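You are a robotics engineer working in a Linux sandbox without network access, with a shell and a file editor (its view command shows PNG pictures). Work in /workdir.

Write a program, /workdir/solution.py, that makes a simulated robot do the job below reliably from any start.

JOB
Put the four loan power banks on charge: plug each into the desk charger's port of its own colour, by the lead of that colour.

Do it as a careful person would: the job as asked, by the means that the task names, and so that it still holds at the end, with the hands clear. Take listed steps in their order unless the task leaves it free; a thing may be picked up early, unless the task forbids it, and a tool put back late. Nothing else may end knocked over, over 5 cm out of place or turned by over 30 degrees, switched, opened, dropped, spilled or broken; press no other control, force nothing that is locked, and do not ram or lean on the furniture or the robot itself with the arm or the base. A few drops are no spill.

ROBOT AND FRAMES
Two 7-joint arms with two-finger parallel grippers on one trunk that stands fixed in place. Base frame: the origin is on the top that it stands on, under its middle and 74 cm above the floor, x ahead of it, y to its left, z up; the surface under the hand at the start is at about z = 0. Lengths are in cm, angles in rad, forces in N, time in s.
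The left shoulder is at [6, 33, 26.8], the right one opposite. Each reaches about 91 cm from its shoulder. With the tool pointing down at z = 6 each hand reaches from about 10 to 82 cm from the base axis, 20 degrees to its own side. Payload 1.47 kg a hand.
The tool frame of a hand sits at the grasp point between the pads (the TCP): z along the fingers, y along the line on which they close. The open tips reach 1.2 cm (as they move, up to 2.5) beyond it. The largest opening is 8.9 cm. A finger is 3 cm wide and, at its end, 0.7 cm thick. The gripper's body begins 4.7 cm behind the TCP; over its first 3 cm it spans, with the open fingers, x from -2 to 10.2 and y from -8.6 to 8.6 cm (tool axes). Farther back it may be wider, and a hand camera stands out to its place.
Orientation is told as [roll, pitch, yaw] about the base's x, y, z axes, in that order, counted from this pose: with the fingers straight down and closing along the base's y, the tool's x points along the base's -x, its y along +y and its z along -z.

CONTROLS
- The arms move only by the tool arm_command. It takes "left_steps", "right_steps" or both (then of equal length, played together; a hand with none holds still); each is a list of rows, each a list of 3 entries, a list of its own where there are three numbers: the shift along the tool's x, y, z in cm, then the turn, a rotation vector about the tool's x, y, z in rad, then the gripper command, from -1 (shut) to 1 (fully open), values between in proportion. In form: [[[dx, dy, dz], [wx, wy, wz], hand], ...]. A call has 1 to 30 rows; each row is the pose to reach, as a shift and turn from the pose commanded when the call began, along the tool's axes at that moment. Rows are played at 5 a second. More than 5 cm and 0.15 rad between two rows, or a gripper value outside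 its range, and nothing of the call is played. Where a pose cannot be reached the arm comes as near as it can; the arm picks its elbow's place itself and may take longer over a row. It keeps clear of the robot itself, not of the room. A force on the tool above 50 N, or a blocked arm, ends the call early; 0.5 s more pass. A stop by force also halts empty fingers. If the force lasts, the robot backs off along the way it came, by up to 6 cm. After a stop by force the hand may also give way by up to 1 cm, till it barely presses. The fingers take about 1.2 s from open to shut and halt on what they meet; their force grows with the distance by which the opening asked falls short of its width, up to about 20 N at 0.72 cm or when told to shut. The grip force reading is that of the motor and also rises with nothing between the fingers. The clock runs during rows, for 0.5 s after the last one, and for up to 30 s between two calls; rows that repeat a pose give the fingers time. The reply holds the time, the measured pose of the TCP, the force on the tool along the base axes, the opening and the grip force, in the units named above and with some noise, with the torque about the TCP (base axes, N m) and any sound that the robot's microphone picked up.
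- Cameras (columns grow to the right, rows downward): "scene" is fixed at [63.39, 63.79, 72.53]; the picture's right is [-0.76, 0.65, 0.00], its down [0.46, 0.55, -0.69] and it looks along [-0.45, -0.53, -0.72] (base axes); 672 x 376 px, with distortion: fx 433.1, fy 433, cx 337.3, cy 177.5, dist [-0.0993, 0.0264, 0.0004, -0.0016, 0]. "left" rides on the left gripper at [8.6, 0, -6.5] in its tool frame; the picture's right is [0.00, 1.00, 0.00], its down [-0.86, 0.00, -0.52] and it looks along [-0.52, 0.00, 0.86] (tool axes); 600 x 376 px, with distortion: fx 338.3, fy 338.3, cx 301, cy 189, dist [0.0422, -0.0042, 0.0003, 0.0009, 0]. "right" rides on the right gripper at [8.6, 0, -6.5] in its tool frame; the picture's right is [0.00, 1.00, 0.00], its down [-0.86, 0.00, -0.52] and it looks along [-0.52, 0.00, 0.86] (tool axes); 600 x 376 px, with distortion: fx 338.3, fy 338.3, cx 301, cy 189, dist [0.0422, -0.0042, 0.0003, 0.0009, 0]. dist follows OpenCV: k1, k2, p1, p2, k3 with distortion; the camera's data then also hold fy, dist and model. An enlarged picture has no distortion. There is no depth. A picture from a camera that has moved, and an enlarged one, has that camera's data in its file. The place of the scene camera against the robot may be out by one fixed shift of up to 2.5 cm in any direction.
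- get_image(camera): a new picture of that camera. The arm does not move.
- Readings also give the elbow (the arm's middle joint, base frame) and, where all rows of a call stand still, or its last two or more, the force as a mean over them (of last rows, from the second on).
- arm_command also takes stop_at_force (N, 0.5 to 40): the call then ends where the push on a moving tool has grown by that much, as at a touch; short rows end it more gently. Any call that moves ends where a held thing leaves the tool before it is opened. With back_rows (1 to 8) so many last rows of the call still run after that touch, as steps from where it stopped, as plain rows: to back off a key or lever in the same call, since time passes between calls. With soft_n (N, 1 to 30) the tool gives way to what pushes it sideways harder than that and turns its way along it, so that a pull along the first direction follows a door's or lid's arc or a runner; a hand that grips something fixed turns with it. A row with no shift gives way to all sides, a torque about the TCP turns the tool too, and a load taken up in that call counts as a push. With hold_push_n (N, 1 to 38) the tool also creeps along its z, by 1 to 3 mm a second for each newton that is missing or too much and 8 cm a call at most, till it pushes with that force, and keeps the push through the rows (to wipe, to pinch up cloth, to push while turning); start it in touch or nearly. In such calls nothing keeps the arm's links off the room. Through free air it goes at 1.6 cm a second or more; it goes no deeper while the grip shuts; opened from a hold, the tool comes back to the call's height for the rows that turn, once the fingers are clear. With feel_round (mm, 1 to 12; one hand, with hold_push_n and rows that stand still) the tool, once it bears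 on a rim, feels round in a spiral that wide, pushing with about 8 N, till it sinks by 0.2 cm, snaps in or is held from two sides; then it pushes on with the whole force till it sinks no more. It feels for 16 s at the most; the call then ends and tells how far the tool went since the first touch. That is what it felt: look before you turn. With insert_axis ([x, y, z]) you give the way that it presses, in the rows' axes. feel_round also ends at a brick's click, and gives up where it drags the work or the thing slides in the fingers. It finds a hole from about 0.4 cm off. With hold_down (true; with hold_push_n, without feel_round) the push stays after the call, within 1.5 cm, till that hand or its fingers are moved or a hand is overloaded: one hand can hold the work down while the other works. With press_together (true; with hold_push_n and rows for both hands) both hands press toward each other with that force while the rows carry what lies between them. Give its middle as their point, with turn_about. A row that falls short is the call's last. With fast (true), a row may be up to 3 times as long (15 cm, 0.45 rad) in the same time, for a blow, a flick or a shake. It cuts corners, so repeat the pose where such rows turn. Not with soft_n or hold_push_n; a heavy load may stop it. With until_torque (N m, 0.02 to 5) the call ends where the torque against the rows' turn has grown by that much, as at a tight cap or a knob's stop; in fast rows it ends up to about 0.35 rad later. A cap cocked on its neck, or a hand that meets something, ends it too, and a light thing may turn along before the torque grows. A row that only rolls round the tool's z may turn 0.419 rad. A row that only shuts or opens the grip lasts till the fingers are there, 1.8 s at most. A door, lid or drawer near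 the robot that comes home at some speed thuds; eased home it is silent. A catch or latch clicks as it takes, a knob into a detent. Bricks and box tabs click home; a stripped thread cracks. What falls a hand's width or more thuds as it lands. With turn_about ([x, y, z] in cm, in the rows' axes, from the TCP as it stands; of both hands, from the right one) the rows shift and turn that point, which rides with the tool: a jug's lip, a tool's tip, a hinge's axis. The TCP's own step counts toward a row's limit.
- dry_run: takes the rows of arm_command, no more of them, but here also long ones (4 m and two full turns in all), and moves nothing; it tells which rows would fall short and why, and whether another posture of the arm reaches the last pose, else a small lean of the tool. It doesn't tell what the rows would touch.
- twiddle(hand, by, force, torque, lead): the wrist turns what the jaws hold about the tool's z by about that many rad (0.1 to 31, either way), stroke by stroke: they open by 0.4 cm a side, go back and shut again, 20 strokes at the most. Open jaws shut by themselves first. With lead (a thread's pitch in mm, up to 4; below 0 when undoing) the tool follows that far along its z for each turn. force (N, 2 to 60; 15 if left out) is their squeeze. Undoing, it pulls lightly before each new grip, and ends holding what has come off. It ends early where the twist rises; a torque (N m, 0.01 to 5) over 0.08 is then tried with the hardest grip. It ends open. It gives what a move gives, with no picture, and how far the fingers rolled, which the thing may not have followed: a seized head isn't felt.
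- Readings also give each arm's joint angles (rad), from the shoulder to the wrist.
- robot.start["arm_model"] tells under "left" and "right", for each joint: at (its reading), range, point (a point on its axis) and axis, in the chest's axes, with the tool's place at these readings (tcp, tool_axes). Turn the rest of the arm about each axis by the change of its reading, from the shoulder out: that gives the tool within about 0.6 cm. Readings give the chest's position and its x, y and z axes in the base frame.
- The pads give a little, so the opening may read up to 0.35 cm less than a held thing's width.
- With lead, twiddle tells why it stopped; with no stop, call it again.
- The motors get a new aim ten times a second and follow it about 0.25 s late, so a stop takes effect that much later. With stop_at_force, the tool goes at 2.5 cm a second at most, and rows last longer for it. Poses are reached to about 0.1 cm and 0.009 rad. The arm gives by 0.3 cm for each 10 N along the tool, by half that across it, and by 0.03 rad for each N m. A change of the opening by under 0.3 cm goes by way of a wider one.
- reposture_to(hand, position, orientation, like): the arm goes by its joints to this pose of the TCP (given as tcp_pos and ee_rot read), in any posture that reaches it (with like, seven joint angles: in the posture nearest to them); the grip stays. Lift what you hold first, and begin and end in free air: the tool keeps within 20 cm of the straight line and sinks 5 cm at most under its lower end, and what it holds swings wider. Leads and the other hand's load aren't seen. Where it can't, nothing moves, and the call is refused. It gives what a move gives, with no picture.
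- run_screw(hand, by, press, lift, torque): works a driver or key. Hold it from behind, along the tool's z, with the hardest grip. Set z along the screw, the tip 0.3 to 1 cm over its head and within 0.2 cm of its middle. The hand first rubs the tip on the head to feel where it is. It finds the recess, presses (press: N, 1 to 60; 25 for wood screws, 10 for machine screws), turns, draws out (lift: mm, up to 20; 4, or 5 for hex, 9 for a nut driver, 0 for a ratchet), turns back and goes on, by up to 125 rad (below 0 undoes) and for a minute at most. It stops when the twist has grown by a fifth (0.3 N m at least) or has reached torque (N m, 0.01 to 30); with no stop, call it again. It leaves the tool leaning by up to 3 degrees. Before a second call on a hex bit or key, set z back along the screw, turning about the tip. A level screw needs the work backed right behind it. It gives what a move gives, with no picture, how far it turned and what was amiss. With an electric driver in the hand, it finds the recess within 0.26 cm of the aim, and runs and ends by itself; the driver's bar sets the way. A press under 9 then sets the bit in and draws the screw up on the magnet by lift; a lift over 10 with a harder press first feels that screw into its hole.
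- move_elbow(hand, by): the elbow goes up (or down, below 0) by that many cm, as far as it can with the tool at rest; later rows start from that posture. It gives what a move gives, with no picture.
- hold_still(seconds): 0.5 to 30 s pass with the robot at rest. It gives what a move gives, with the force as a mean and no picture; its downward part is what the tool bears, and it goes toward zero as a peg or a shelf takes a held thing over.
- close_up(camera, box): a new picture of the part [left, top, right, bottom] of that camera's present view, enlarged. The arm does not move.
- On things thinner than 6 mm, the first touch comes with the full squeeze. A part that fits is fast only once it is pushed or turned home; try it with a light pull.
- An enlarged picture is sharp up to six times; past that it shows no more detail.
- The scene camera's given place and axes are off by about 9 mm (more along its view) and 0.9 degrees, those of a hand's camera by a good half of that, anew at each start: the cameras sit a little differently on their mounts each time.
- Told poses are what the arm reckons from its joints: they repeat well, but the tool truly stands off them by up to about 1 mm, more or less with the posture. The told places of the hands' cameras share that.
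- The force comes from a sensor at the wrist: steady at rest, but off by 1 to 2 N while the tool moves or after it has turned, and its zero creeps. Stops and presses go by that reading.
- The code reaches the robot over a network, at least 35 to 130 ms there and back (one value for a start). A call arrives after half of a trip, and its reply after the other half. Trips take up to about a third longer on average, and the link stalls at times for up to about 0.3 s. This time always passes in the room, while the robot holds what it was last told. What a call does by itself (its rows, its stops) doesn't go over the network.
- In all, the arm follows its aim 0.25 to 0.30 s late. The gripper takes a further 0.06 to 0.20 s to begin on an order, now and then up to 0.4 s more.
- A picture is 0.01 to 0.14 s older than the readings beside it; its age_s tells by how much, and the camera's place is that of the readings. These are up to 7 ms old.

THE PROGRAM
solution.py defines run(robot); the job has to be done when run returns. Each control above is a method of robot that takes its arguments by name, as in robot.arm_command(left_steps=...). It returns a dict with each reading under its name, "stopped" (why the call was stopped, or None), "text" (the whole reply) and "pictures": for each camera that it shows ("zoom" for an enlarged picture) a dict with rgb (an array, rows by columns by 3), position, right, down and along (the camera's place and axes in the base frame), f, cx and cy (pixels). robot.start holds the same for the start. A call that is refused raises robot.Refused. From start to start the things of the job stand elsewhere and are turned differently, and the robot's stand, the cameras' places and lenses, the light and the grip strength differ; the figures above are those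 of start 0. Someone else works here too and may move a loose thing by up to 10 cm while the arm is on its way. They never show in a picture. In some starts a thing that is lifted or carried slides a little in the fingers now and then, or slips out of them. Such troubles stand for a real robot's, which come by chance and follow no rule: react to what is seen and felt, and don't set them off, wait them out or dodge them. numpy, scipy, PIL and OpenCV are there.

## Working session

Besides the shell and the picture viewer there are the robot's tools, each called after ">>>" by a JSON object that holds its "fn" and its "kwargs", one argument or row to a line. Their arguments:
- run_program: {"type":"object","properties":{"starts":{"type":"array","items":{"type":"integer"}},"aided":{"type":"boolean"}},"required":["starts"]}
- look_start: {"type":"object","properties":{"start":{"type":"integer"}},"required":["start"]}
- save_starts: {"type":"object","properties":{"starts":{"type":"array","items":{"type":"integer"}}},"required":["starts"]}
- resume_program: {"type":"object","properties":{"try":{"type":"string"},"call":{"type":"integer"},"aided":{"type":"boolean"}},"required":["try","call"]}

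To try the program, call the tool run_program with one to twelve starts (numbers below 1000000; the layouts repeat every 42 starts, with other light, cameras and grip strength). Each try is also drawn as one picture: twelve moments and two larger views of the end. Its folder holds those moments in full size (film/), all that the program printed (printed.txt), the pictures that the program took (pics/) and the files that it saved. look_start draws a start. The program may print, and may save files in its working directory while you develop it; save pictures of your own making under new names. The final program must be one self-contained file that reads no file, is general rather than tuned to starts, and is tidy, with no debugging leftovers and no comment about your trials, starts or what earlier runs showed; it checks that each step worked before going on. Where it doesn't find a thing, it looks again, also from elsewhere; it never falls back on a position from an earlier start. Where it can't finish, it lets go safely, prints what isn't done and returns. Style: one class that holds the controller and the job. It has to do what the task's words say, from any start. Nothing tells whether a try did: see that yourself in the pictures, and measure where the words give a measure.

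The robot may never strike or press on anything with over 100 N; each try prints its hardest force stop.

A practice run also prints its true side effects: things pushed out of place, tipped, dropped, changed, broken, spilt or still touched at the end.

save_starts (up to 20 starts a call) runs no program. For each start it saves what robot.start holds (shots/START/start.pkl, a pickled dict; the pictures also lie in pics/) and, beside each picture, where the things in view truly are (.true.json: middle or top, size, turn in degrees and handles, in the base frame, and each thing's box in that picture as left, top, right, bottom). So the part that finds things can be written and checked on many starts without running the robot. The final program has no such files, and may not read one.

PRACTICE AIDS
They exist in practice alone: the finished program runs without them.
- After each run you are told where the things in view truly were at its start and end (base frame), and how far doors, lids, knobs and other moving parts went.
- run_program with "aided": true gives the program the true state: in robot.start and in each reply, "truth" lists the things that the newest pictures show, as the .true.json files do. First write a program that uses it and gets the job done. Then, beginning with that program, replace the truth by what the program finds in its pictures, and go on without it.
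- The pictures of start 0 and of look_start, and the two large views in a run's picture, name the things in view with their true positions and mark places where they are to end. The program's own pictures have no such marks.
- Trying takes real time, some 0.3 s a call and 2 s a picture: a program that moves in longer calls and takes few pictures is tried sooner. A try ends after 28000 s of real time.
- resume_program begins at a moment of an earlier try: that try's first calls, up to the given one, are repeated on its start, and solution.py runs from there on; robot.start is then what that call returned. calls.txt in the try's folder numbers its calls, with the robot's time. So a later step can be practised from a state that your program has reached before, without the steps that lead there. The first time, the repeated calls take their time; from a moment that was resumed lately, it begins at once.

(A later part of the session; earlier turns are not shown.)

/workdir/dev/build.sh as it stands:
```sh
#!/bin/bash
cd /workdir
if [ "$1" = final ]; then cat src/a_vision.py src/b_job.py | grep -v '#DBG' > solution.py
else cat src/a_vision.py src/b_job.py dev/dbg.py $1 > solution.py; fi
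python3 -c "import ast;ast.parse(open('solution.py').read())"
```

```bash
cd /workdir && sed -n 541,1060p src/b_job.py
```

```text
                np.r_[place - turn(taking) @ taken[:3], taking], taken)

    def effort(self, grip):
        """How awkward a grip and the way on from it are; infinite if they cannot be done."""
        hand, plug = grip.hand, grip.plug
        cost = self.strain(hand, grip.pose)
        if np.isinf(cost):
            return cost
        if not grip.direct:
            return cost + self.resting_place(grip, grip.pose)[0]
        ready = hand_pose_at(self.port(*plug.key), plug.kind, usual_hold(plug.kind), PLUGS[plug.kind].shell)
        swing = abs(grip.pose[5] - SIDE[hand] * np.pi * on_edge(plug) - ready[5])
        cost += self.strain(OTHER[hand] if on_edge(plug) else hand, ready) + 0.5 * swing
        return cost if swing < np.pi + 0.5 else np.inf

    def free_places(self, grip, start):
        """(cost, place) on the desk for a held lead, the best first: near, in the clear, with a slack cord."""
        colour, kind = grip.plug.key
        clutter = cKDTree(np.concatenate([*self.cords.values(), [self.rack[:3]]])[:, :2])
        mate_is_in = (colour, MATE[kind]) in self.seated
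        mate = self.expected_place(colour, MATE[kind])
        span = LEAD_SPAN - 2
        if grip.slack and mate_is_in:
            span = np.clip(np.linalg.norm(start[:2] - mate[:2]) + 2, 18, span - grip.slack)
        # A plug that is to follow its mate stays behind it.
        behind = np.sign(start[1] - mate[1]) if self.passes_mate(grip.plug) and not mate_is_in else 0
        places = []
        for x, y in product(np.arange(17.5, self.rack[0] - 6, 2.4), np.arange(-36, 37, 3.0)):
            place = np.array([x, start[1] + y, PLUGS[kind].half[2]])
            room = self.rack_distance(place) - CORD_ZONE - grip.slack / 2 - 2 * on_edge(grip.plug)
            if (room > 0 and np.linalg.norm(place[:2] - mate[:2]) < span
                    and (mate_is_in or not self.fate(colour, kind, place + [3, 0, 0])[0])):
                cost = 0.1 * np.linalg.norm(place[:2] - start[:2]) + 0.25 * max(0, 3 - room)
                cost += max(0, 4.5 - clutter.query(place[:2])[0])
                cost += 0.7 * max(0, 6 * abs(behind) - behind * (place[1] - mate[1]))
                cost += sum(0.5 * max(0, 9 + grip.slack - np.linalg.norm(place[:2] - bad[:2]))
                            for bad in self.bad_places[colour, kind])
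                places.append((cost, place))
        return sorted(places, key=itemgetter(0))

    def resting_place(self, grip, start):
        """(cost, pose) for laying a held lead down so that its plug is easy to take on from there."""
        best = (np.inf, start)
        for cost, place in self.free_places(grip, start):
            for swing in sorted(np.arange(-7, 8) * 0.4, key=abs) if cost < best[0] else ():
                pose = np.r_[place, 0, 0, start[5] + swing]
                total = cost + 0.6 * abs(swing) + self.strain(grip.hand, pose)
                # As the plug is let go, its cord turns it back some way.
                for spring in (-0.35, 0.35) if total < best[0] and not grip.slack else ():
                    yaw = wrapped(grip.plug.pose[5] + pose[5] - grip.pose[5] - 0.35 * swing + spring)
                    plug = make_plug(*grip.plug.key, np.r_[place, np.pi / 2 * on_edge(grip.plug), 0, yaw])
                    total += 0.3 * min(map(self.effort, direct_grips(plug)))
                if total < best[0]:
                    best = (total, pose)
        return best

    def grip_options(self, plug, plugging):
        """The grips that there is room for, the best first.

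        Those that keep failing are left out. Cords in the way count for less after a few goes.
        """
        skipped, goes, opening = self.misses[plug.key] // 2, self.goes[plug.key], grip_opening(plug)
        mate_is_in = (plug.colour, MATE[plug.kind]) in self.seated
        groups = [direct_grips(plug)] if plugging and not skipped else []
        ranked = []
        for grips in groups + [relay_grips(plug, shift) for shift in GRIP_SHIFTS[skipped:]]:
            others, own = entanglement(grips[0].pose, opening, plug.cords, plug.colour)
            # A pinched cord would be dragged along, and pull out a plug that it leads to.
            pinching = others == 2 or own == 2 and mate_is_in
            if self.fits(grips[0].pose, opening) and (not pinching or goes % 4 == 0):
                ranked.append((2 * max(0, others - goes // 3) + max(0, own - goes // 2), grips))
        note("room", [(int(self.fits(g[0].pose, opening)), *map(int, entanglement(g[0].pose, opening, plug.cords, plug.colour))) for g in groups + [relay_grips(plug, shift) for shift in GRIP_SHIFTS]])  #DBG
        for _, grips in sorted(ranked, key=itemgetter(0)):
            costs = np.array([self.effort(grip) for grip in grips])
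            yield from (grips[index] for index in costs.argsort() if np.isfinite(costs[index]))

    def cord_grips(self, plug):
        """Grips on a plug's cord where it lies straight and free, the nearest to the plug first."""
        points, shunned = self.cords[plug.colour], list(self.bad_places[plug.key])
        for key in self.seated:
            points = points[np.linalg.norm(points[:, :2] - self.port(*key)[:2], axis=1) > CORD_ZONE]
        for point in points[np.argsort(np.linalg.norm(points - plug.pose[:3], axis=1))]:
            if any(np.linalg.norm(point[:2] - place[:2]) < 1.5 for place in shunned):
                continue
            pose = cord_pose(points, point)
            if pose is None or not self.fits(pose, CORD_OPENING + 1):
                continue
            if entanglement(pose, CORD_OPENING, self.cords, plug.colour)[0]:
                continue
            shunned.append(point)
            slack = np.clip(np.linalg.norm(point[:2] - plug.pose[:2]), 3, 8)
            ways = product(SIDE, pose + np.outer(range(-2, 3), [0, 0, 0, 0, 0, np.pi]))
            hand, pose = min(ways, key=lambda way: self.strain(*way) + self.radius(*way) / 50
                             - self.wrist_room(*way) / 10)
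            if np.isfinite(self.strain(hand, pose)):
                yield make_grip(hand, plug, pose, slack=slack)

    def hover(self, grip):
        """Bring the hand high over a grip; whether the way down and onward is in reach from there."""
        hand, plug, way = grip.hand, grip.plug, [grip.pose]
        if grip.direct:
            hold = np.r_[within(grip.pose, plug.pose[:3]), 0]
            goal = hand_pose_at(self.port(*plug.key), plug.kind, hold, 0)
            way += self.carrying_route(grip, grip.pose, self.meeting(grip, hold)[0] if on_edge(plug) else goal)
        try:
            self.travel(hand, upright(grip.pose, SWING_HEIGHT), self.opening[hand])
        except self.robot.Refused:
            note("unreachable (refused)", hand, way[0])  #DBG
            return False
        self.opening[hand] = 4.0
        note("hover", *plug.key, hand, grip.pose, within(grip.pose, plug.pose[:3])[0], grip.direct, grip.slack)  #DBG
        return self.reachable(hand, way)

    def approach(self, grips):
        """Bring a hand over the first of some grips that is in reach; gives that grip, or None."""
        return next(filter(self.hover, grips), None)

    def next_plug(self, plugs):
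        """Which of a lead's plugs to take, and whether only to lay it out in the open.

        Unless it keeps failing, the one that need not pass its mate goes in first, else the one that
        would fare worse by waiting. A mate that this would leave hard to get at is moved beforehand.
        """
        *later, first = sorted(plugs, key=lambda plug: (
            -(self.goes[plug.key] // 3), not self.passes_mate(plug), self.fate(*plug.key, plug.pose[:3])))
        for mate in later:
            hard, goes = self.fate(*mate.key, mate.pose[:3])[0], self.goes[mate.key]
            if hard and goes < 3 or self.covers_mate(first, mate) and not goes:
                return mate, True
        return first, False

    def waiting(self):
        """The unfinished leads that have not had their turn in this round."""
        return [colour for colour in HUES if self.unplugged(colour) and colour not in self.served]

    def next_lead(self):
        """The lead whose way to its ports passes over the fewest plugs of the others."""
        def cost(colour):
            span = [self.port(colour, kind)[1] for kind in PLUGS]
            span += [place[1] for key, place in self.last_seen.items() if key[0] == colour]
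            covered = [key for key, place in self.last_seen.items()
                       if key[0] != colour and key not in self.seated
                       and min(span) - 4 < place[1] < max(span) + 4]
            return len(covered), np.ptp(span)
        return min(self.waiting(), key=cost)

    # ------------------------------------------------------------ handling plugs

    def feel_down(self, hand, pose, step, force):
        """Lower the fingers to a pose; if they meet something they stay just off it."""
        if not self.move(hand, pose, step=step, force=force):
            self.move(hand, drawn_back(self.aim[hand], 0.06))

    def close_on(self, grip, opening, least):
        """Lower the open fingers to a grip and shut them on something of the least thickness given."""
        hand, pose = grip.hand, grip.pose
        self.opening[hand] = opening
        self.glide(hand, at_height(pose, HOVER_HEIGHT - 1), at_height(pose, pose[2] + 1.8), step=2.5)
        self.feel_down(hand, pose, step=0.25, force=4)
        short = self.measured(hand)[2] - pose[2]
        if short > 0.6:
            raise RuntimeError("the fingers do not get down far enough")
        self.held = grip
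        thickness = self.set_grip(hand, 0)
        if short > 0.16 and thickness > least:
            # A finger stood on something. Closer to the plug it may get past.
            note("second bite", short, thickness)  #DBG
            self.set_grip(hand, thickness + 0.4)
            self.feel_down(hand, pose, step=0.1, force=3)
            thickness = self.set_grip(hand, 0)
        note("picked", hand, self.measured(hand) - pose, thickness)  #DBG
        if thickness < least:
            self.let_go(hand)
            raise RuntimeError(f"the grip missed: the fingers shut to {thickness:.2f} cm")

    def fresh_hold(self):
        """Place (hand frame) and pitch of the plug that the fingers have just shut on."""
        pose = self.held.plug.pose
        return np.r_[within(self.measured(self.held.hand), pose[:3]) * [1, 0, 1], pose[4]]

    def grips_across(self, hand, width):
        """Whether the fingers hold something of this width; their pads give a little."""
        return -0.2 < self.reading[f"{hand}_opening"] - width < 0.08

    def let_go(self, hand, distance=2.5, play=0.8):
        """Open by some play and draw the fingers out along themselves."""
        self.set_grip(hand, self.reading[f"{hand}_opening"] + play)
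        self.held = None
        clear = drawn_back(self.aim[hand], distance)
        self.move(hand, clear, at_height(clear, max(clear[2], SWING_HEIGHT)), step=2)

    def lifted(self, pose):
        """Waypoints that raise a held plug and take it away from the rack."""
        up = at_height(pose, max(CARRY_HEIGHT, pose[2]))
        return up, up - np.r_[turn(self.rack[3:])[:, 0], 0, 0, 0] * max(0, within(self.rack, up[:3])[0] + 6)

    def lay_down(self):
        """Lay the held lead down in a free place."""
        hand = self.held.hand
        cost, pose = self.resting_place(self.held, self.aim[hand])
        up, back = self.lifted(self.aim[hand])
        above = upright(pose if np.isfinite(cost) else back, CARRY_HEIGHT)
        self.glide(hand, up, step=2)
        self.move(hand, *self.route(hand, back, above), step=2, force=TAUT)
        self.last_seen[self.held.plug.key] = self.aim[hand][:3] * [1, 1, 0]
        note("lay down", cost, pose, self.aim[hand] - above)  #DBG
        if self.move(hand, upright(self.aim[hand], DESK_GRIP + 1.2), step=0.5, force=5):
            self.move(hand, upright(self.aim[hand], DESK_GRIP - 0.04), step=0.2, force=3)
        # A bent cord would stay wedged between fingers that open only a little.
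        self.let_go(hand, play=3.2 if self.held.slack else 0.8)

    def tug(self, plug):
        """Pull a plug that is hidden, or that the fingers cannot get at, into the open by its cord."""
        self.bad_places[plug.key].append(plug.pose)
        for _ in self.overviews(plug.pose):
            grip = self.approach(self.cord_grips(plug))
            if grip:
                self.bad_places[plug.key].append(grip.pose)
                seen = cord_pose(self.lead_points(self.look(grip.hand), plug.colour), grip.pose)
                note("tug", *plug.key, plug.pose[:2], seen)  #DBG
                if seen is not None and self.fits(np.r_[seen[:2], grip.pose[2:]], CORD_OPENING):
                    grip.pose = np.r_[seen[:2], grip.pose[2:]]
                self.close_on(grip, CORD_OPENING, CORD_WIDTH / 2)
                self.lay_down()
                return
        raise RuntimeError("no part of the lead can be gripped")

    def slide_out(self, plug):
        """Draw a plug away from the rack with the fingertips on its top; False if they have no room."""
        x, y, _ = within(self.rack, plug.pose[:3])
        yaw = self.rack[5] + (0 if x < 0.5 else -np.sign(y) * np.pi / 2)
        height = plug.pose[2] + lying_height(plug.kind, plug.pose[3]) + FINGER_REACH
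        top = np.r_[plug.pose[:2], height, 0, 0, yaw]
        for ahead, aside in product(np.arange(1.2, -2, -0.2), (0, -0.8, 0.8, -1.5, 1.5)):
            pose = np.r_[placed(top, [ahead, aside, 0]), top[3:]]
            if self.fits(pose, 0.4):
                break
        else:
            return False
        hand, pose = min(product(SIDE, pose + np.outer([0, 1, -1], [0, 0, 0, 0, 0, np.pi])),
                         key=lambda way: self.strain(*way) + self.radius(*way) / 100)
        note("slide out", *plug.key, plug.pose, hand, ahead, aside)  #DBG
        self.bad_places[plug.key].append(plug.pose)
        self.travel(hand, at_height(pose, HOVER_HEIGHT), 0.4)
        self.glide(hand, at_height(pose, pose[2] + 0.6), step=0.5, force=5)
        lowest = min(height, 2 * PLUGS[plug.kind].half[2] + FINGER_REACH) - 0.45     # it may roll flat
        if self.move(hand, at_height(pose, lowest), step=0.1, force=2):
            raise RuntimeError("the fingertips did not meet the plug")
        # The plug follows for less than half of the stroke.
        stroke = np.r_[turn([0, 0, yaw]) @ [max(1.5, 3 + 1.6 * ahead), 0, 0], 0, 0, 0]
        poses = list(np.linspace(self.aim[hand], self.aim[hand] - stroke, 14))
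        self.play(hand, poses, hold_push_n=3, stop_at_force=12)
        self.aim[hand] = self.measured(hand)
        return True

    def dislodge(self, plug):
        """Free a plug that cannot be gripped as it lies."""
        self.misses[plug.key] = 0
        for colour in self.waiting():
            if colour in cords_near(plug, 1.5):
                self.connect(colour)    # which takes its cord off this plug
                return
        tries = sum(np.linalg.norm(place[:2] - plug.pose[:2]) < 0.7 for place in self.bad_places[plug.key])
        if tries > 1 or self.rack_distance(plug.pose[:3]) > 6 or not self.slide_out(plug):
            self.tug(plug)

    def carrying_route(self, grip, start, goal):
        """Waypoints that take a held plug low over the desk, round the hanging cords, to a pose."""
        up, back = self.lifted(start)
        (x, first, _), (_, last, _) = within(self.rack, [back[:3], goal[:3]])
        bend, via = 0.7 * first + 0.3 * last, []
        if abs(last - first) > 22:
            via = [(min(x, -16), bend), (-14, last)]
            towing = (grip.plug.colour, MATE[grip.plug.kind]) not in self.seated
            if towing and any(min(first, last) < self.ports[key] < max(first, last) for key in self.seated):
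                # A wide berth, a little past the port, leaves the trailing plug clear of the cords.
                end = np.clip(goal[1] + 12 * np.sign(last - first), -18, 18) - self.rack[1]
                via = [(TOWING_LANE, bend), (TOWING_LANE, end)]
        via = [placed(self.rack, [*corner, 0])[:2] for corner in via]
        return [up, *self.route(grip.hand, back, upright(goal, CARRY_HEIGHT), via), goal]

    def carry(self, goal):
        """Take the held plug to a pose; feeling for a pull if the fingers may have caught a cord as well."""
        hand, force = self.held.hand, TAUT if cords_near(self.held.plug, 3) else None
        self.glide(hand, *self.carrying_route(self.held, self.aim[hand], goal), step=2.5, force=force)

    def hand_over(self):
        """Pass a plug that is held on edge to the other hand, which then holds it flat; gives that hold."""
        grip, giver, taker = self.held, self.held.hand, OTHER[self.held.hand]
        width = 2 * PLUGS[grip.plug.kind].half[1]
        giving, taking, hold = self.meeting(grip, self.fresh_hold())
        self.carry(giving)
        self.swing(taker, drawn_back(taking, 10))
        self.set_grip(taker, width + 1.4)
        arrived = self.move(taker, taking, step=0.5, force=5)
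        note("taker", arrived, within(taking, self.measured(taker)[:3]), self.reading["stopped"])  #DBG
        self.look(taker)  #DBG
        taken = arrived and self.set_grip(taker, 0) > width - 0.2
        note("hand over", giver, hold, self.reading[f"{taker}_opening"], self.reading[f"{taker}_force"])  #DBG
        self.let_go(giver if taken else taker, 10)
        self.held = make_grip(taker, make_plug(*grip.plug.key, upright(taking, 0)), taking) if taken else grip
        self.park(giver if taken else taker)
        if not taken:
            raise RuntimeError("the other hand did not get hold of the plug")
        self.glide(taker, upright(taking, taking[2]))
        return hold

    def present(self, hold):
        """Carry the held plug before its port; anew from above if it has swept up another cord."""
        hand, (colour, kind) = self.held.hand, self.held.plug.key
        port = self.port(colour, kind, hand)
        goal = standoff_pose(port, kind, hold)
        pose = held_pose(goal, hold)
        self.carry(goal)
        for distance in (CORD_ZONE, CORD_ZONE + 4):
            view = self.zoom(hand, plug_corners(pose, kind, 0.6))
            note("nose", colour, kind, cord_ahead(view, pose, colour, kind), view=view, plug=(pose, kind))  #DBG
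            if not cord_ahead(view, pose, colour, kind):
                return
            back = goal - np.r_[distance * turn(port[3:])[:, 0], 0, 0, 0]
            self.glide(hand, back, at_height(back, SWING_HEIGHT), at_height(goal, SWING_HEIGHT), goal, step=2)

    def measure_hold(self, hand, colour, kind, expected, felt):
        """See how the plug sits in the fingers: its place (hand frame) and pitch."""
        if not self.grips_across(hand, 2 * PLUGS[kind].half[1]):
            raise RuntimeError("the plug has slipped from the grip")
        pose = self.measured(hand)
        view = self.zoom(hand, plug_corners(held_pose(pose, expected), kind, 0.6))
        hold = fit_hold(view, pose, colour, kind, expected, felt)
        note("hold", colour, kind, hold, None if hold is None else hold - expected, view=view, plug=(held_pose(pose, expected if hold is None else hold), kind), data=(pose, expected, felt))  #DBG
        if hold is None:
            raise RuntimeError("the plug cannot be made out in the fingers")
        overhang = hold[0] + PLUGS[kind].half[0] - FINGER_HALF_WIDTH
        juts_out = 0.1 + 1.8 * max(0, -hold[3]) < overhang < 1.6
        if not juts_out or abs(hold[3]) > 0.35 or hold[2] < -FINGER_REACH - 0.2:
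            raise RuntimeError("the plug sits badly in the fingers")
        return hold

    def depth_in(self, hand, port, kind, hold):
        shape = PLUGS[kind]
        tip = placed(held_pose(self.measured(hand), hold), [shape.half[0] + shape.shell, 0, 0])
        return within(port, tip)[0]

    def insert(self, hold):
        """Line the held plug up with its port, push it home and let go."""
        hand, (colour, kind) = self.held.hand, self.held.plug.key
        port, felt = self.port(colour, kind, hand), False
        # An arm that reaches across swerves outward as it pushes, so it aims a little short.
        short = 0.001 * (self.shoulder[hand][1] - port[1])
        for aside, up in PROBES:
            hold = self.measure_hold(hand, colour, kind, hold, felt)
            self.glide(hand, hand_pose_at(port, kind, hold, -0.95), step=1)
            view = self.zoom(hand, placed(port, CORNERS * [0, 1.2, 0.8]))
            seen = find_port(view, port, kind, 0.3)
            note("port", colour, kind, None if seen is None else seen - port, view=view, port=(port if seen is None else seen, kind))  #DBG
            port = port if seen is None else seen
            ready = hand_pose_at(port, kind, hold, -0.35, short + aside * SIDE[hand], up)
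            self.glide(hand, ready, step=1)
            if self.press_home(hand, port, kind, hold):
                note("seated", colour, kind, hand, (aside, up), within(seated_pose(port, kind), held_pose(self.measured(hand), hold)[:3]))  #DBG
                self.seated.add((colour, kind))
                self.goes[colour, kind] = 0
                self.let_go(hand)
                return
            # Where the tip met the face tells how far the plug really juts out.
            depth = self.depth_in(hand, port, kind, hold) - PAD_GIVE
            felt = -0.8 < depth < 0.35
            self.glide(hand, ready, step=0.4)
            self.glide(hand, standoff_pose(port, kind, hold), step=1)
            if felt:
                hold = hold - np.r_[turn([0, hold[3], 0]) @ [depth, 0, 0], 0]
        raise RuntimeError("the plug does not go into its port")

    def press_home(self, hand, port, kind, hold):
        """Push the held plug toward its port, harder if it binds; True if it snapped in."""
        shell, inward = PLUGS[kind].shell, turn(port[3:])[:, 0]
        self.heard = self.heard.replace("snap", "")
        for force in (18, 26):
            way = max(0, shell - self.depth_in(hand, port, kind, hold)) + ARM_GIVE * force
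            self.move(hand, self.aim[hand] + np.r_[way * inward, 0, 0, 0], step=0.15, force=force)
            note("press", force, self.depth_in(hand, port, kind, hold), self.heard, self.reading[f"{hand}_force"])  #DBG
            depth = self.depth_in(hand, port, kind, hold)
            binds = depth < shell - 0.03 or inward @ self.reading[f"{hand}_force"] > 2
            if not binds if "snap" in self.heard else depth < 0.25:
                break
        return "snap" in self.heard

    def reseat(self, key):
        """Square a plug that sits loose or askew in its port between the fingers, and push it home."""
        plug = make_plug(*key, self.loose.pop(key))
        hand = "left" if self.ports[key] > 0 else "right"
        port = self.port(*key, hand)
        plug.pose = np.r_[placed(port, within(port, plug.pose[:3]) * [1, 0, 0]), port[3:]]
        grip = make_grip(hand, plug, grip_pose(plug))
        self.travel(hand, at_height(grip.pose, HOVER_HEIGHT), PORT_OPENING)
        self.close_on(grip, PORT_OPENING, 2 * CORD_WIDTH)
        self.press_home(hand, port, plug.kind, self.fresh_hold())
        self.seated.add(key)
        self.squared.add(key)
        self.let_go(hand)

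    def fetch(self, plug, plugging):
        """Take a plug to its port, or else to where it is easier to take from."""
        grip = self.approach(self.grip_options(plug, plugging))
        if grip:
            plug = self.inspect(grip.hand, plug)
            grip = self.approach(self.grip_options(plug, plugging))
        if not grip:
            self.dislodge(plug)
            return
        self.close_on(grip, grip_opening(plug), 2 * CORD_WIDTH)
        square = self.grips_across(grip.hand, 2 * PLUGS[plug.kind].half[1 + on_edge(plug)])
        if not square:
            self.bad_places[plug.key].append(plug.pose)
        if square and grip.direct:
            hold = self.hand_over() if on_edge(plug) else self.fresh_hold()
            self.present(hold)
            self.insert(hold)
        else:
            self.lay_down()

    def recover(self):
        """After a failed step, lay down what the fingers may still hold."""
        hand = self.held.hand
        self.last_seen[self.held.plug.key] = self.aim[hand][:3] * [1, 1, 0]
        try:
            if self.reading[f"{hand}_opening"] > CORD_WIDTH / 2:
                self.lay_down()
        except self.failures as reason:
            print(f"laying the lead down: {reason}")
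        if self.held:
            self.let_go(hand)

    def managed(self, step, *arguments):
        """Do a step; gives whether it worked, and leaves the fingers empty if not."""
        try:
            step(*arguments)
            return True
        except self.failures as reason:
            print(step.__name__, *arguments, f"failed: {reason}")
        if self.held:
            self.recover()
        return False

    def attempt(self, colour):
        """One go at a lead: a plug into its port, or to where the next go has it easier."""
        key = max((key for key in self.missing() if key[0] == colour), key=lambda key: key in self.loose)
        if key in self.loose:
            self.reseat(key)
            return
        plugs = self.search(colour, self.expected_place(*key))
        if not plugs:
            self.tug(make_plug(*key, np.r_[self.expected_place(*key), 0, 0, 0]))
            return
        plug, staging = self.next_plug(plugs)
        self.goes[plug.key] += 1
        try:
            self.fetch(plug, not staging)
        except (RuntimeError, self.robot.Refused):
            self.misses[plug.key] += 1
            raise
        self.misses[plug.key] = 0

    def connect(self, colour):
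        """Plug in both ends of a lead, or leave it for the next round if that keeps failing."""
        self.served.add(colour)
        setbacks = 0
        for _ in range(ATTEMPTS):
            setbacks += not self.managed(self.attempt, colour)
            if "pop" in self.heard:
                self.managed(self.check_ports)
            if setbacks == PATIENCE or not self.unplugged(colour):
                return

    # ------------------------------------------------------------ the job

    def missing(self):
        return [key for key in product(HUES, PLUGS) if key not in self.seated]

    def check_ports(self):
        """Look from two sides whether each plug that was pushed in still sits flush and straight."""
        self.heard = ""
        for hand, side in SIDE.items():
            views = {key: [] for key in self.seated if self.ports[key] * side > 0}
            for aside in (3, 24) if views else ():
                self.travel(hand, np.r_[placed(self.rack, [1, aside * side, 25]), 0, 0.4, 0.25 * side], 0.4)
                for (colour, kind), seen in views.items():
                    home = seated_pose(self.port(colour, kind, hand), kind)
                    seen.append(self.zoom(hand, plug_corners(home, kind, 1.0)))
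            for key, seen in views.items():
                port = self.port(*key, hand)
                pose, home = judge_seat(seen, port, *key)
                if not home or key not in self.squared and (np.abs(pose - port)[4:] > SKEW).any():
                    print(f"{key[1]} {key[0]} plug: it does not sit flush in its port")
                    self.seated.remove(key)
                    if pose is not None:
                        self.loose[key] = pose

    def work(self):
        """Connect the leads in rounds; True once every plug is seen to be home."""
        for _ in range(ROUNDS):
            self.served.clear()
            while self.waiting():
                self.connect(self.next_lead())
            if self.managed(self.check_ports) and not self.missing():
                return True
        return False

    def run(self):
        done = any(self.managed(self.survey) for _ in range(PATIENCE)) and self.work()
        for hand in SIDE:
            self.managed(self.park, hand)
        for colour, kind in self.missing():
            print(f"not done: the {kind} {colour} plug is not in its port")
        if not self.missing():
            print("all four power banks are on charge" if done else "not done: the last look at the plugs")


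def run(robot):
    ChargingJob(robot).run()
```

```bash
cd /workdir && cp -r src src_046 && dev/build.sh final && python3 dev/lint.py; grep -n "DBG\|note(\|open(\|pickle" solution.py; wc -l solution.py; md5sum solution.py; cp solution.py dev/final_047.py; python3 -c "import ast;ast.parse(open('solution.py').read())"; awk 'length>112' solution.py | head
```

```text
unused top ['run']
unused methods ['__init__']
unused attrs []
unknown self set()
recover undefined {'reason'}
managed undefined {'reason'}
long []
1588 solution.py
5b2061e990ea880eb809ff29cc49dce8  solution.py
```

>>> {"fn": "run_program", "kwargs": {
  "starts": [773445,876333,918267,697378,11741,393706,47446,692615,246075,271598,706593,543181]
}}

```text
start 773445: the program ran to its end; ended at 368 s after 331 calls; force stops 0; side effects: none; picture: runs/047_start773445/film.png
truly, at the start (base frame, cm): blue charging lead middle [22.3, 35.6, 0.2]; wide blue plug middle [34.2, 34.3, 0.5], turned -111.0 degrees; small blue plug middle [31.9, 28.8, 0.4], turned -111.0 degrees; red charging lead middle [32.6, 8.0, 0.2]; wide red plug middle [27.8, 19.0, 0.5], turned 9.0 degrees; small red plug middle [33.8, 19.8, 0.4], turned 9.0 degrees; yellow charging lead middle [25.9, -10.6, 0.2]; wide yellow plug middle [31.5, -21.2, 0.5], turned -167.0 degrees; small yellow plug middle [25.7, -22.4, 0.4], turned -167.0 degrees; green charging lead middle [26.4, -38.0, 0.2]; wide green plug middle [37.3, -33.1, 0.5], turned -80.0 degrees; small green plug middle [38.1, -39.1, 0.4], turned -80.0 degrees
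truly, at the end (base frame, cm): blue charging lead middle [30.2, -14.4, 1.8]; wide blue plug middle [41.8, -10.2, 4.2], turned -90.0 degrees; small blue plug middle [41.6, -19.5, 4.2], turned -90.0 degrees; red charging lead middle [34.5, 6.8, 2.4]; wide red plug middle [41.8, -3.3, 4.2], turned -90.0 degrees; small red plug middle [41.6, 18.5, 4.2], turned -90.0 degrees; yellow charging lead middle [32.4, 2.3, 2.7]; wide yellow plug middle [41.8, 0.1, 4.2], turned -90.0 degrees; small yellow plug middle [41.6, 9.5, 4.2], turned -90.0 degrees; green charging lead middle [30.7, -17.5, 1.6]; wide green plug middle [41.8, -6.7, 4.2], turned -90.0 degrees; small green plug middle [41.6, -28.5, 4.2], turned -90.0 degrees
all four power banks are on charge

start 876333: the program ran to its end; ended at 450 s after 374 calls; force stops 0; side effects: none; picture: runs/047_start876333/film.png
truly, at the start (base frame, cm): blue charging lead middle [39.9, 36.6, 0.2]; wide blue plug middle [49.9, 43.2, 0.5], turned -71.0 degrees; small blue plug middle [51.7, 37.5, 0.4], turned -71.0 degrees; red charging lead middle [33.4, 0.3, 0.3]; wide red plug middle [28.4, 11.0, 0.5], turned 12.0 degrees; small red plug middle [34.3, 12.1, 0.4], turned 12.0 degrees; yellow charging lead middle [32.9, -10.4, 0.3]; wide yellow plug middle [39.6, -20.5, 0.5], turned -159.0 degrees; green charging lead middle [36.4, -40.1, 0.2]; wide green plug middle [48.4, -39.8, 0.5], turned -103.0 degrees; small green plug middle [46.9, -45.6, 0.4], turned -103.0 degrees
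truly, at the end (base frame, cm): blue charging lead middle [30.3, -10.2, 1.8]; wide blue plug middle [41.8, -5.2, 4.2], turned -90.0 degrees; small blue plug middle [41.6, -14.6, 4.2], turned -90.0 degrees; red charging lead middle [35.3, 10.1, 2.4]; wide red plug middle [41.8, 1.7, 4.2], turned -90.0 degrees; small red plug middle [41.6, 23.5, 4.2], turned -90.0 degrees; yellow charging lead middle [34.4, 9.4, 2.1]; wide yellow plug middle [41.8, 5.1, 4.2], turned -90.0 degrees; small yellow plug middle [41.6, 14.5, 4.2], turned -90.0 degrees; green charging lead middle [30.7, -12.5, 1.6]; wide green plug middle [41.8, -1.7, 4.2], turned -90.0 degrees; small green plug middle [41.6, -23.5, 4.2], turned -90.0 degrees
all four power banks are on charge

start 918267: the program ran to its end; ended at 459 s after 375 calls; force stops 0; side effects: none; picture: runs/047_start918267/film.png
truly, at the start (base frame, cm): blue charging lead middle [44.3, 49.2, 0.2]; wide blue plug middle [55.2, 54.1, 0.5], turned -80.0 degrees; small blue plug middle [56.1, 48.2, 0.4], turned -80.0 degrees; red charging lead middle [34.6, 14.4, 0.2]; wide red plug middle [28.8, 24.9, 0.5], turned 14.0 degrees; small red plug middle [34.7, 26.2, 0.4], turned 14.0 degrees; yellow charging lead middle [34.3, 7.2, 0.4]; wide yellow plug middle [39.2, 0.6, 0.5], turned 149.0 degrees; small yellow plug middle [34.1, 3.8, 0.4], turned 149.0 degrees; green charging lead middle [33.0, -23.0, 0.2]; wide green plug middle [44.5, -26.5, 0.5], turned -122.0 degrees; small green plug middle [41.2, -31.5, 0.4], turned -122.0 degrees
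truly, at the end (base frame, cm): blue charging lead middle [30.3, -0.2, 1.8]; wide blue plug middle [41.8, 4.9, 4.2], turned -90.0 degrees; small blue plug middle [41.6, -4.5, 4.2], turned -90.0 degrees; red charging lead middle [34.1, 19.9, 2.4]; wide red plug middle [41.8, 11.7, 4.2], turned -90.0 degrees; small red plug middle [41.6, 33.5, 4.2], turned -90.0 degrees; yellow charging lead middle [35.7, 18.2, 2.8]; wide yellow plug middle [41.8, 15.1, 4.2], turned -90.0 degrees; small yellow plug middle [41.6, 24.5, 4.2], turned -90.0 degrees; green charging lead middle [30.7, -2.5, 1.6]; wide green plug middle [41.8, 8.3, 4.2], turned -90.0 degrees; small green plug middle [41.6, -13.5, 4.2], turned -90.0 degrees
all four power banks are on charge

start 697378: the program ran to its end; ended at 518 s after 423 calls; force stops 0; side effects: none; picture: runs/047_start697378/film.png
truly, at the start (base frame, cm): blue charging lead middle [28.6, 41.9, 0.2]; wide blue plug middle [40.5, 40.8, 0.5], turned -110.0 degrees; small blue plug middle [38.3, 35.2, 0.4], turned -110.0 degrees; red charging lead middle [31.5, 7.5, 0.2]; wide red plug middle [25.5, 18.1, 0.5], turned 11.0 degrees; small red plug middle [32.2, 19.3, 0.4], turned 19.0 degrees; yellow charging lead middle [34.8, 2.6, 0.4]; wide yellow plug middle [38.2, -7.8, 0.5], turned -177.0 degrees; small yellow plug middle [32.9, -9.7, 0.4], turned -179.0 degrees; green charging lead middle [34.3, -40.3, 0.2]; wide green plug middle [45.8, -43.5, 0.5], turned -120.0 degrees; small green plug middle [42.7, -48.6, 0.4], turned -120.0 degrees
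truly, at the end (base frame, cm): blue charging lead middle [30.3, -10.1, 1.8]; wide blue plug middle [41.8, -5.1, 4.2], turned -90.0 degrees; small blue plug middle [41.6, -14.5, 4.2], turned -90.0 degrees; red charging lead middle [35.5, 10.7, 1.9]; wide red plug middle [41.8, 1.7, 4.2], turned -90.0 degrees; small red plug middle [41.6, 23.5, 4.2], turned -90.0 degrees; yellow charging lead middle [35.5, 14.1, 2.2]; wide yellow plug middle [41.8, 5.1, 4.2], turned -90.0 degrees; small yellow plug middle [41.6, 14.5, 4.2], turned -90.0 degrees; green charging lead middle [30.7, -12.6, 1.6]; wide green plug middle [41.8, -1.7, 4.2], turned -90.0 degrees; small green plug middle [41.6, -23.5, 4.2], turned -90.0 degrees
all four power banks are on charge

start 11741: the program ran to its end; ended at 434 s after 365 calls; force stops 0; side effects: none; picture: runs/047_start11741/film.png
truly, at the start (base frame, cm): blue charging lead middle [24.6, 37.5, 0.2]; wide blue plug middle [36.3, 35.3, 0.5], turned -115.0 degrees; small blue plug middle [33.6, 29.9, 0.4], turned -115.0 degrees; red charging lead middle [32.9, 6.1, 0.2]; wide red plug middle [26.2, 16.0, 0.5], turned 20.0 degrees; small red plug middle [31.9, 17.8, 0.4], turned 20.0 degrees; yellow charging lead middle [36.1, -13.4, 0.2]; wide yellow plug middle [37.4, -25.9, 0.5], turned 158.0 degrees; small yellow plug middle [31.9, -23.5, 0.4], turned 158.0 degrees; green charging lead middle [23.7, -34.8, 0.2]; wide green plug middle [35.6, -33.4, 0.5], turned -98.0 degrees; small green plug middle [34.6, -39.3, 0.4], turned -98.0 degrees
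truly, at the end (base frame, cm): blue charging lead middle [30.3, -10.2, 1.8]; wide blue plug middle [41.8, -5.1, 4.2], turned -90.0 degrees; small blue plug middle [41.6, -14.5, 4.2], turned -90.0 degrees; red charging lead middle [34.8, 9.6, 1.9]; wide red plug middle [41.8, 1.7, 4.2], turned -90.0 degrees; small red plug middle [41.6, 23.5, 4.2], turned -90.0 degrees; yellow charging lead middle [32.2, 9.5, 1.9]; wide yellow plug middle [41.8, 5.1, 4.2], turned -90.0 degrees; small yellow plug middle [41.6, 14.5, 4.2], turned -90.0 degrees; green charging lead middle [30.7, -12.5, 1.7]; wide green plug middle [41.8, -1.7, 4.2], turned -90.0 degrees; small green plug middle [41.6, -23.5, 4.2], turned -90.0 degrees
all four power banks are on charge

start 393706: the program ran to its end; ended at 435 s after 365 calls; force stops 0; side effects: none; picture: runs/047_start393706/film.png
truly, at the start (base frame, cm): blue charging lead middle [29.8, 37.6, 0.2]; wide blue plug middle [40.3, 43.3, 0.5], turned -76.0 degrees; small blue plug middle [41.6, 37.4, 0.4], turned -76.0 degrees; red charging lead middle [32.1, 0.3, 0.2]; wide red plug middle [25.7, 10.4, 0.5], turned 18.0 degrees; small red plug middle [31.4, 12.1, 0.4], turned 18.0 degrees; yellow charging lead middle [36.3, 0.0, 0.4]; wide yellow plug middle [33.6, -12.8, 0.5], turned 149.0 degrees; small yellow plug middle [28.5, -9.6, 0.4], turned 149.0 degrees; green charging lead middle [32.0, -37.2, 0.2]; wide green plug middle [43.6, -34.5, 0.5], turned -92.0 degrees; small green plug middle [43.3, -40.5, 0.4], turned -92.0 degrees
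truly, at the end (base frame, cm): blue charging lead middle [30.3, -10.1, 1.8]; wide blue plug middle [41.8, -5.1, 4.2], turned -90.0 degrees; small blue plug middle [41.6, -14.6, 4.2], turned -90.0 degrees; red charging lead middle [37.7, 11.5, 2.6]; wide red plug middle [41.8, 1.7, 4.2], turned -90.0 degrees; small red plug middle [41.6, 23.5, 4.2], turned -90.0 degrees; yellow charging lead middle [33.7, 14.6, 1.9]; wide yellow plug middle [41.8, 5.1, 4.2], turned -90.0 degrees; small yellow plug middle [41.6, 14.5, 4.2], turned -90.0 degrees; green charging lead middle [30.7, -12.5, 1.6]; wide green plug middle [41.8, -1.7, 4.2], turned -90.0 degrees; small green plug middle [41.6, -23.5, 4.2], turned -90.0 degrees
all four power banks are on charge

start 47446: the program ran to its end; ended at 583 s after 420 calls; force stops 0; side effects: none; picture: runs/047_start47446/film.png
truly, at the start (base frame, cm): blue charging lead middle [24.5, 32.7, 0.2]; wide blue plug middle [32.0, 42.1, 0.5], turned -53.0 degrees; small blue plug middle [35.5, 37.2, 0.4], turned -53.0 degrees; red charging lead middle [28.8, 12.2, 0.3]; wide red plug middle [19.7, 20.3, 0.5], turned 39.0 degrees; small red plug middle [24.9, 23.2, 0.4], turned 33.0 degrees; yellow charging lead middle [32.4, 1.6, 0.3]; wide yellow plug middle [38.9, -8.4, 0.5], turned -160.0 degrees; small yellow plug middle [33.2, -10.2, 0.4], turned -163.0 degrees; green charging lead middle [36.4, -34.6, 0.2]; wide green plug middle [43.9, -25.3, 0.5], turned -54.0 degrees; small green plug middle [47.4, -30.2, 0.4], turned -54.0 degrees
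truly, at the end (base frame, cm): blue charging lead middle [30.3, 0.0, 1.8]; wide blue plug middle [41.8, 4.9, 4.2], turned -90.0 degrees; small blue plug middle [41.6, -4.5, 4.2], turned -90.0 degrees; red charging lead middle [35.3, 19.5, 2.0]; wide red plug middle [41.8, 11.7, 4.2], turned -90.0 degrees; small red plug middle [41.6, 33.5, 4.2], turned -90.0 degrees; yellow charging lead middle [34.5, 18.3, 2.8]; wide yellow plug middle [41.8, 15.1, 4.2], turned -90.0 degrees; small yellow plug middle [41.6, 24.5, 4.2], turned -90.0 degrees; green charging lead middle [30.7, -2.4, 1.6]; wide green plug middle [41.8, 8.3, 4.2], turned -90.0 degrees; small green plug middle [41.6, -13.5, 4.2], turned -90.0 degrees
all four power banks are on charge

start 692615: the program ran to its end; ended at 425 s after 366 calls; force stops 0; side effects: none; picture: runs/047_start692615/film.png
truly, at the start (base frame, cm): blue charging lead middle [29.0, 27.8, 0.2]; wide blue plug middle [39.8, 33.0, 0.5], turned -79.0 degrees; small blue plug middle [40.8, 27.1, 0.4], turned -79.0 degrees; red charging lead middle [28.5, 1.5, 0.2]; wide red plug middle [29.9, 13.4, 0.5], turned -21.0 degrees; small red plug middle [35.5, 11.0, 0.4], turned -21.0 degrees; yellow charging lead middle [14.8, -8.3, 0.2]; wide yellow plug middle [23.1, -16.9, 0.5], turned -151.0 degrees; small yellow plug middle [17.7, -19.7, 0.4], turned -151.0 degrees; green charging lead middle [31.9, -56.4, 0.2]; wide green plug middle [39.3, -47.0, 0.5], turned -53.0 degrees; small green plug middle [42.8, -51.9, 0.4], turned -53.0 degrees
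truly, at the end (base frame, cm): blue charging lead middle [30.3, -15.0, 1.8]; wide blue plug middle [41.8, -10.2, 4.2], turned -90.0 degrees; small blue plug middle [41.6, -19.5, 4.2], turned -90.0 degrees; red charging lead middle [34.4, 7.9, 2.7]; wide red plug middle [41.8, -3.3, 4.2], turned -90.0 degrees; small red plug middle [41.6, 18.5, 4.2], turned -90.0 degrees; yellow charging lead middle [32.2, 3.4, 2.5]; wide yellow plug middle [41.8, 0.1, 4.2], turned -90.0 degrees; small yellow plug middle [41.6, 9.5, 4.2], turned -90.0 degrees; green charging lead middle [36.8, -17.4, 2.6]; wide green plug middle [41.8, -6.7, 4.2], turned -90.0 degrees; small green plug middle [41.6, -28.5, 4.2], turned -90.0 degrees
all four power banks are on charge

start 246075: the program ran to its end; ended at 445 s after 365 calls; force stops 0; side effects: none; picture: runs/047_start246075/film.png
truly, at the start (base frame, cm): blue charging lead middle [40.1, 45.6, 0.2]; wide blue plug middle [52.1, 46.1, 0.5], turned -102.0 degrees; small blue plug middle [50.6, 40.3, 0.4], turned -102.0 degrees; red charging lead middle [31.1, 14.4, 0.2]; wide red plug middle [33.9, 26.0, 0.5], turned -28.0 degrees; small red plug middle [39.1, 23.1, 0.4], turned -28.0 degrees; yellow charging lead middle [34.8, -16.8, 0.2]; wide yellow plug middle [37.6, -28.5, 0.5], turned 179.0 degrees; small yellow plug middle [31.6, -28.2, 0.4], turned 179.0 degrees; green charging lead middle [39.7, -46.8, 0.2]; wide green plug middle [51.1, -43.1, 0.5], turned -87.0 degrees; small green plug middle [51.2, -49.1, 0.4], turned -87.0 degrees
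truly, at the end (base frame, cm): blue charging lead middle [30.3, -10.2, 1.8]; wide blue plug middle [41.8, -5.1, 4.2], turned -90.0 degrees; small blue plug middle [41.6, -14.5, 4.2], turned -90.0 degrees; red charging lead middle [34.1, 9.8, 2.4]; wide red plug middle [41.8, 1.7, 4.2], turned -90.0 degrees; small red plug middle [41.6, 23.5, 4.2], turned -90.0 degrees; yellow charging lead middle [32.3, 10.7, 2.1]; wide yellow plug middle [41.8, 5.1, 4.2], turned -90.0 degrees; small yellow plug middle [41.6, 14.5, 4.2], turned -90.0 degrees; green charging lead middle [30.7, -12.5, 1.6]; wide green plug middle [41.8, -1.7, 4.2], turned -90.0 degrees; small green plug middle [41.6, -23.5, 4.2], turned -90.0 degrees
all four power banks are on charge

start 271598: the program ran to its end; ended at 429 s after 362 calls; force stops 0; side effects: none; picture: runs/047_start271598/film.png
truly, at the start (base frame, cm): blue charging lead middle [32.1, 40.7, 0.2]; wide blue plug middle [43.8, 43.1, 0.5], turned -93.0 degrees; small blue plug middle [43.3, 37.1, 0.4], turned -93.0 degrees; red charging lead middle [26.3, 2.6, 0.2]; wide red plug middle [27.4, 14.5, 0.5], turned -20.0 degrees; small red plug middle [33.0, 12.3, 0.4], turned -20.0 degrees; yellow charging lead middle [31.5, -5.0, 0.2]; wide yellow plug middle [35.0, -13.7, 0.5], turned 160.0 degrees; small yellow plug middle [29.4, -11.5, 0.4], turned 160.0 degrees; green charging lead middle [39.2, -47.5, 0.2]; wide green plug middle [50.6, -43.9, 0.5], turned -88.0 degrees; small green plug middle [50.7, -50.0, 0.4], turned -88.0 degrees
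truly, at the end (base frame, cm): blue charging lead middle [30.3, -15.0, 1.8]; wide blue plug middle [41.8, -10.1, 4.2], turned -90.0 degrees; small blue plug middle [41.6, -19.5, 4.2], turned -90.0 degrees; red charging lead middle [34.3, 8.8, 2.7]; wide red plug middle [41.8, -3.3, 4.2], turned -90.0 degrees; small red plug middle [41.6, 18.5, 4.2], turned -90.0 degrees; yellow charging lead middle [36.7, 2.2, 3.0]; wide yellow plug middle [41.8, 0.1, 4.2], turned -90.0 degrees; small yellow plug middle [41.6, 9.5, 4.2], turned -90.0 degrees; green charging lead middle [30.7, -17.5, 1.6]; wide green plug middle [41.8, -6.7, 4.2], turned -90.0 degrees; small green plug middle [41.6, -28.5, 4.2], turned -90.0 degrees
all four power banks are on charge

start 706593: the program ran to its end; ended at 428 s after 363 calls; force stops 0; side effects: none; picture: runs/047_start706593/film.png
truly, at the start (base frame, cm): blue charging lead middle [29.3, 32.7, 0.2]; wide blue plug middle [39.4, 39.1, 0.5], turned -73.0 degrees; small blue plug middle [41.0, 33.3, 0.4], turned -73.0 degrees; red charging lead middle [36.2, -0.6, 0.2]; wide red plug middle [30.5, 8.7, 0.5], turned 34.0 degrees; small red plug middle [35.6, 11.9, 0.4], turned 34.0 degrees; yellow charging lead middle [27.0, -11.8, 0.2]; wide yellow plug middle [25.2, -23.6, 0.5], turned 157.0 degrees; small yellow plug middle [19.8, -21.1, 0.4], turned 157.0 degrees; green charging lead middle [36.3, -50.6, 0.2]; wide green plug middle [43.5, -41.0, 0.5], turned -52.0 degrees; small green plug middle [47.1, -45.8, 0.4], turned -52.0 degrees
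truly, at the end (base frame, cm): blue charging lead middle [30.2, -14.9, 1.8]; wide blue plug middle [41.8, -10.1, 4.2], turned -90.0 degrees; small blue plug middle [41.6, -19.5, 4.2], turned -90.0 degrees; red charging lead middle [34.6, 5.0, 3.2]; wide red plug middle [41.8, -3.3, 4.2], turned -90.0 degrees; small red plug middle [41.6, 18.5, 4.2], turned -90.0 degrees; yellow charging lead middle [32.5, 6.3, 2.1]; wide yellow plug middle [41.8, 0.1, 4.2], turned -90.0 degrees; small yellow plug middle [41.6, 9.5, 4.2], turned -90.0 degrees; green charging lead middle [30.7, -17.5, 1.7]; wide green plug middle [41.8, -6.7, 4.2], turned -90.0 degrees; small green plug middle [41.6, -28.5, 4.2], turned -90.0 degrees
all four power banks are on charge

start 543181: the program ran to its end; ended at 424 s after 350 calls; force stops 0; side effects: none; picture: runs/047_start543181/film.png
truly, at the start (base frame, cm): blue charging lead middle [21.8, 46.5, 0.2]; wide blue plug middle [31.8, 53.1, 0.5], turned -71.0 degrees; small blue plug middle [33.6, 47.4, 0.4], turned -71.0 degrees; red charging lead middle [39.7, 26.8, 2.5]; wide red plug middle [32.9, 35.7, 0.5], turned 39.0 degrees; small red plug middle [37.7, 39.4, 0.4], turned 39.0 degrees; yellow charging lead middle [29.6, 12.3, 0.2]; wide yellow plug middle [33.7, 1.0, 0.5], turned -175.0 degrees; wide green plug middle [32.5, -17.2, 0.5], turned -77.0 degrees; small green plug middle [33.7, -23.1, 0.4], turned -77.0 degrees
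truly, at the end (base frame, cm): blue charging lead middle [30.3, -0.2, 1.8]; wide blue plug middle [41.8, 4.9, 4.2], turned -90.0 degrees; small blue plug middle [41.6, -4.5, 4.2], turned -90.0 degrees; red charging lead middle [31.6, 20.7, 2.9]; wide red plug middle [41.8, 11.7, 4.2], turned -90.0 degrees; small red plug middle [41.6, 33.5, 4.2], turned 90.0 degrees; yellow charging lead middle [32.6, 18.4, 2.3]; wide yellow plug middle [41.8, 15.1, 4.2], turned -90.0 degrees; small yellow plug middle [41.6, 24.5, 4.2], turned -90.0 degrees; green charging lead middle [30.7, -2.4, 1.7]; wide green plug middle [41.8, 8.3, 4.2], turned -90.0 degrees; small green plug middle [41.6, -13.5, 4.2], turned -90.0 degrees
all four power banks are on charge
```

```bash
cd /workdir && for d in runs/047_*; do echo "== $d: $(cat $d/printed.txt | tr '\n' '|')"; done
```

```text
== runs/047_start11741: all four power banks are on charge|
== runs/047_start246075: all four power banks are on charge|
== runs/047_start271598: all four power banks are on charge|
== runs/047_start393706: all four power banks are on charge|
== runs/047_start47446: all four power banks are on charge|
== runs/047_start543181: all four power banks are on charge|
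== runs/047_start692615: all four power banks are on charge|
== runs/047_start697378: all four power banks are on charge|
== runs/047_start706593: all four power banks are on charge|
== runs/047_start773445: all four power banks are on charge|
== runs/047_start876333: all four power banks are on charge|
== runs/047_start918267: all four power banks are on charge|
```

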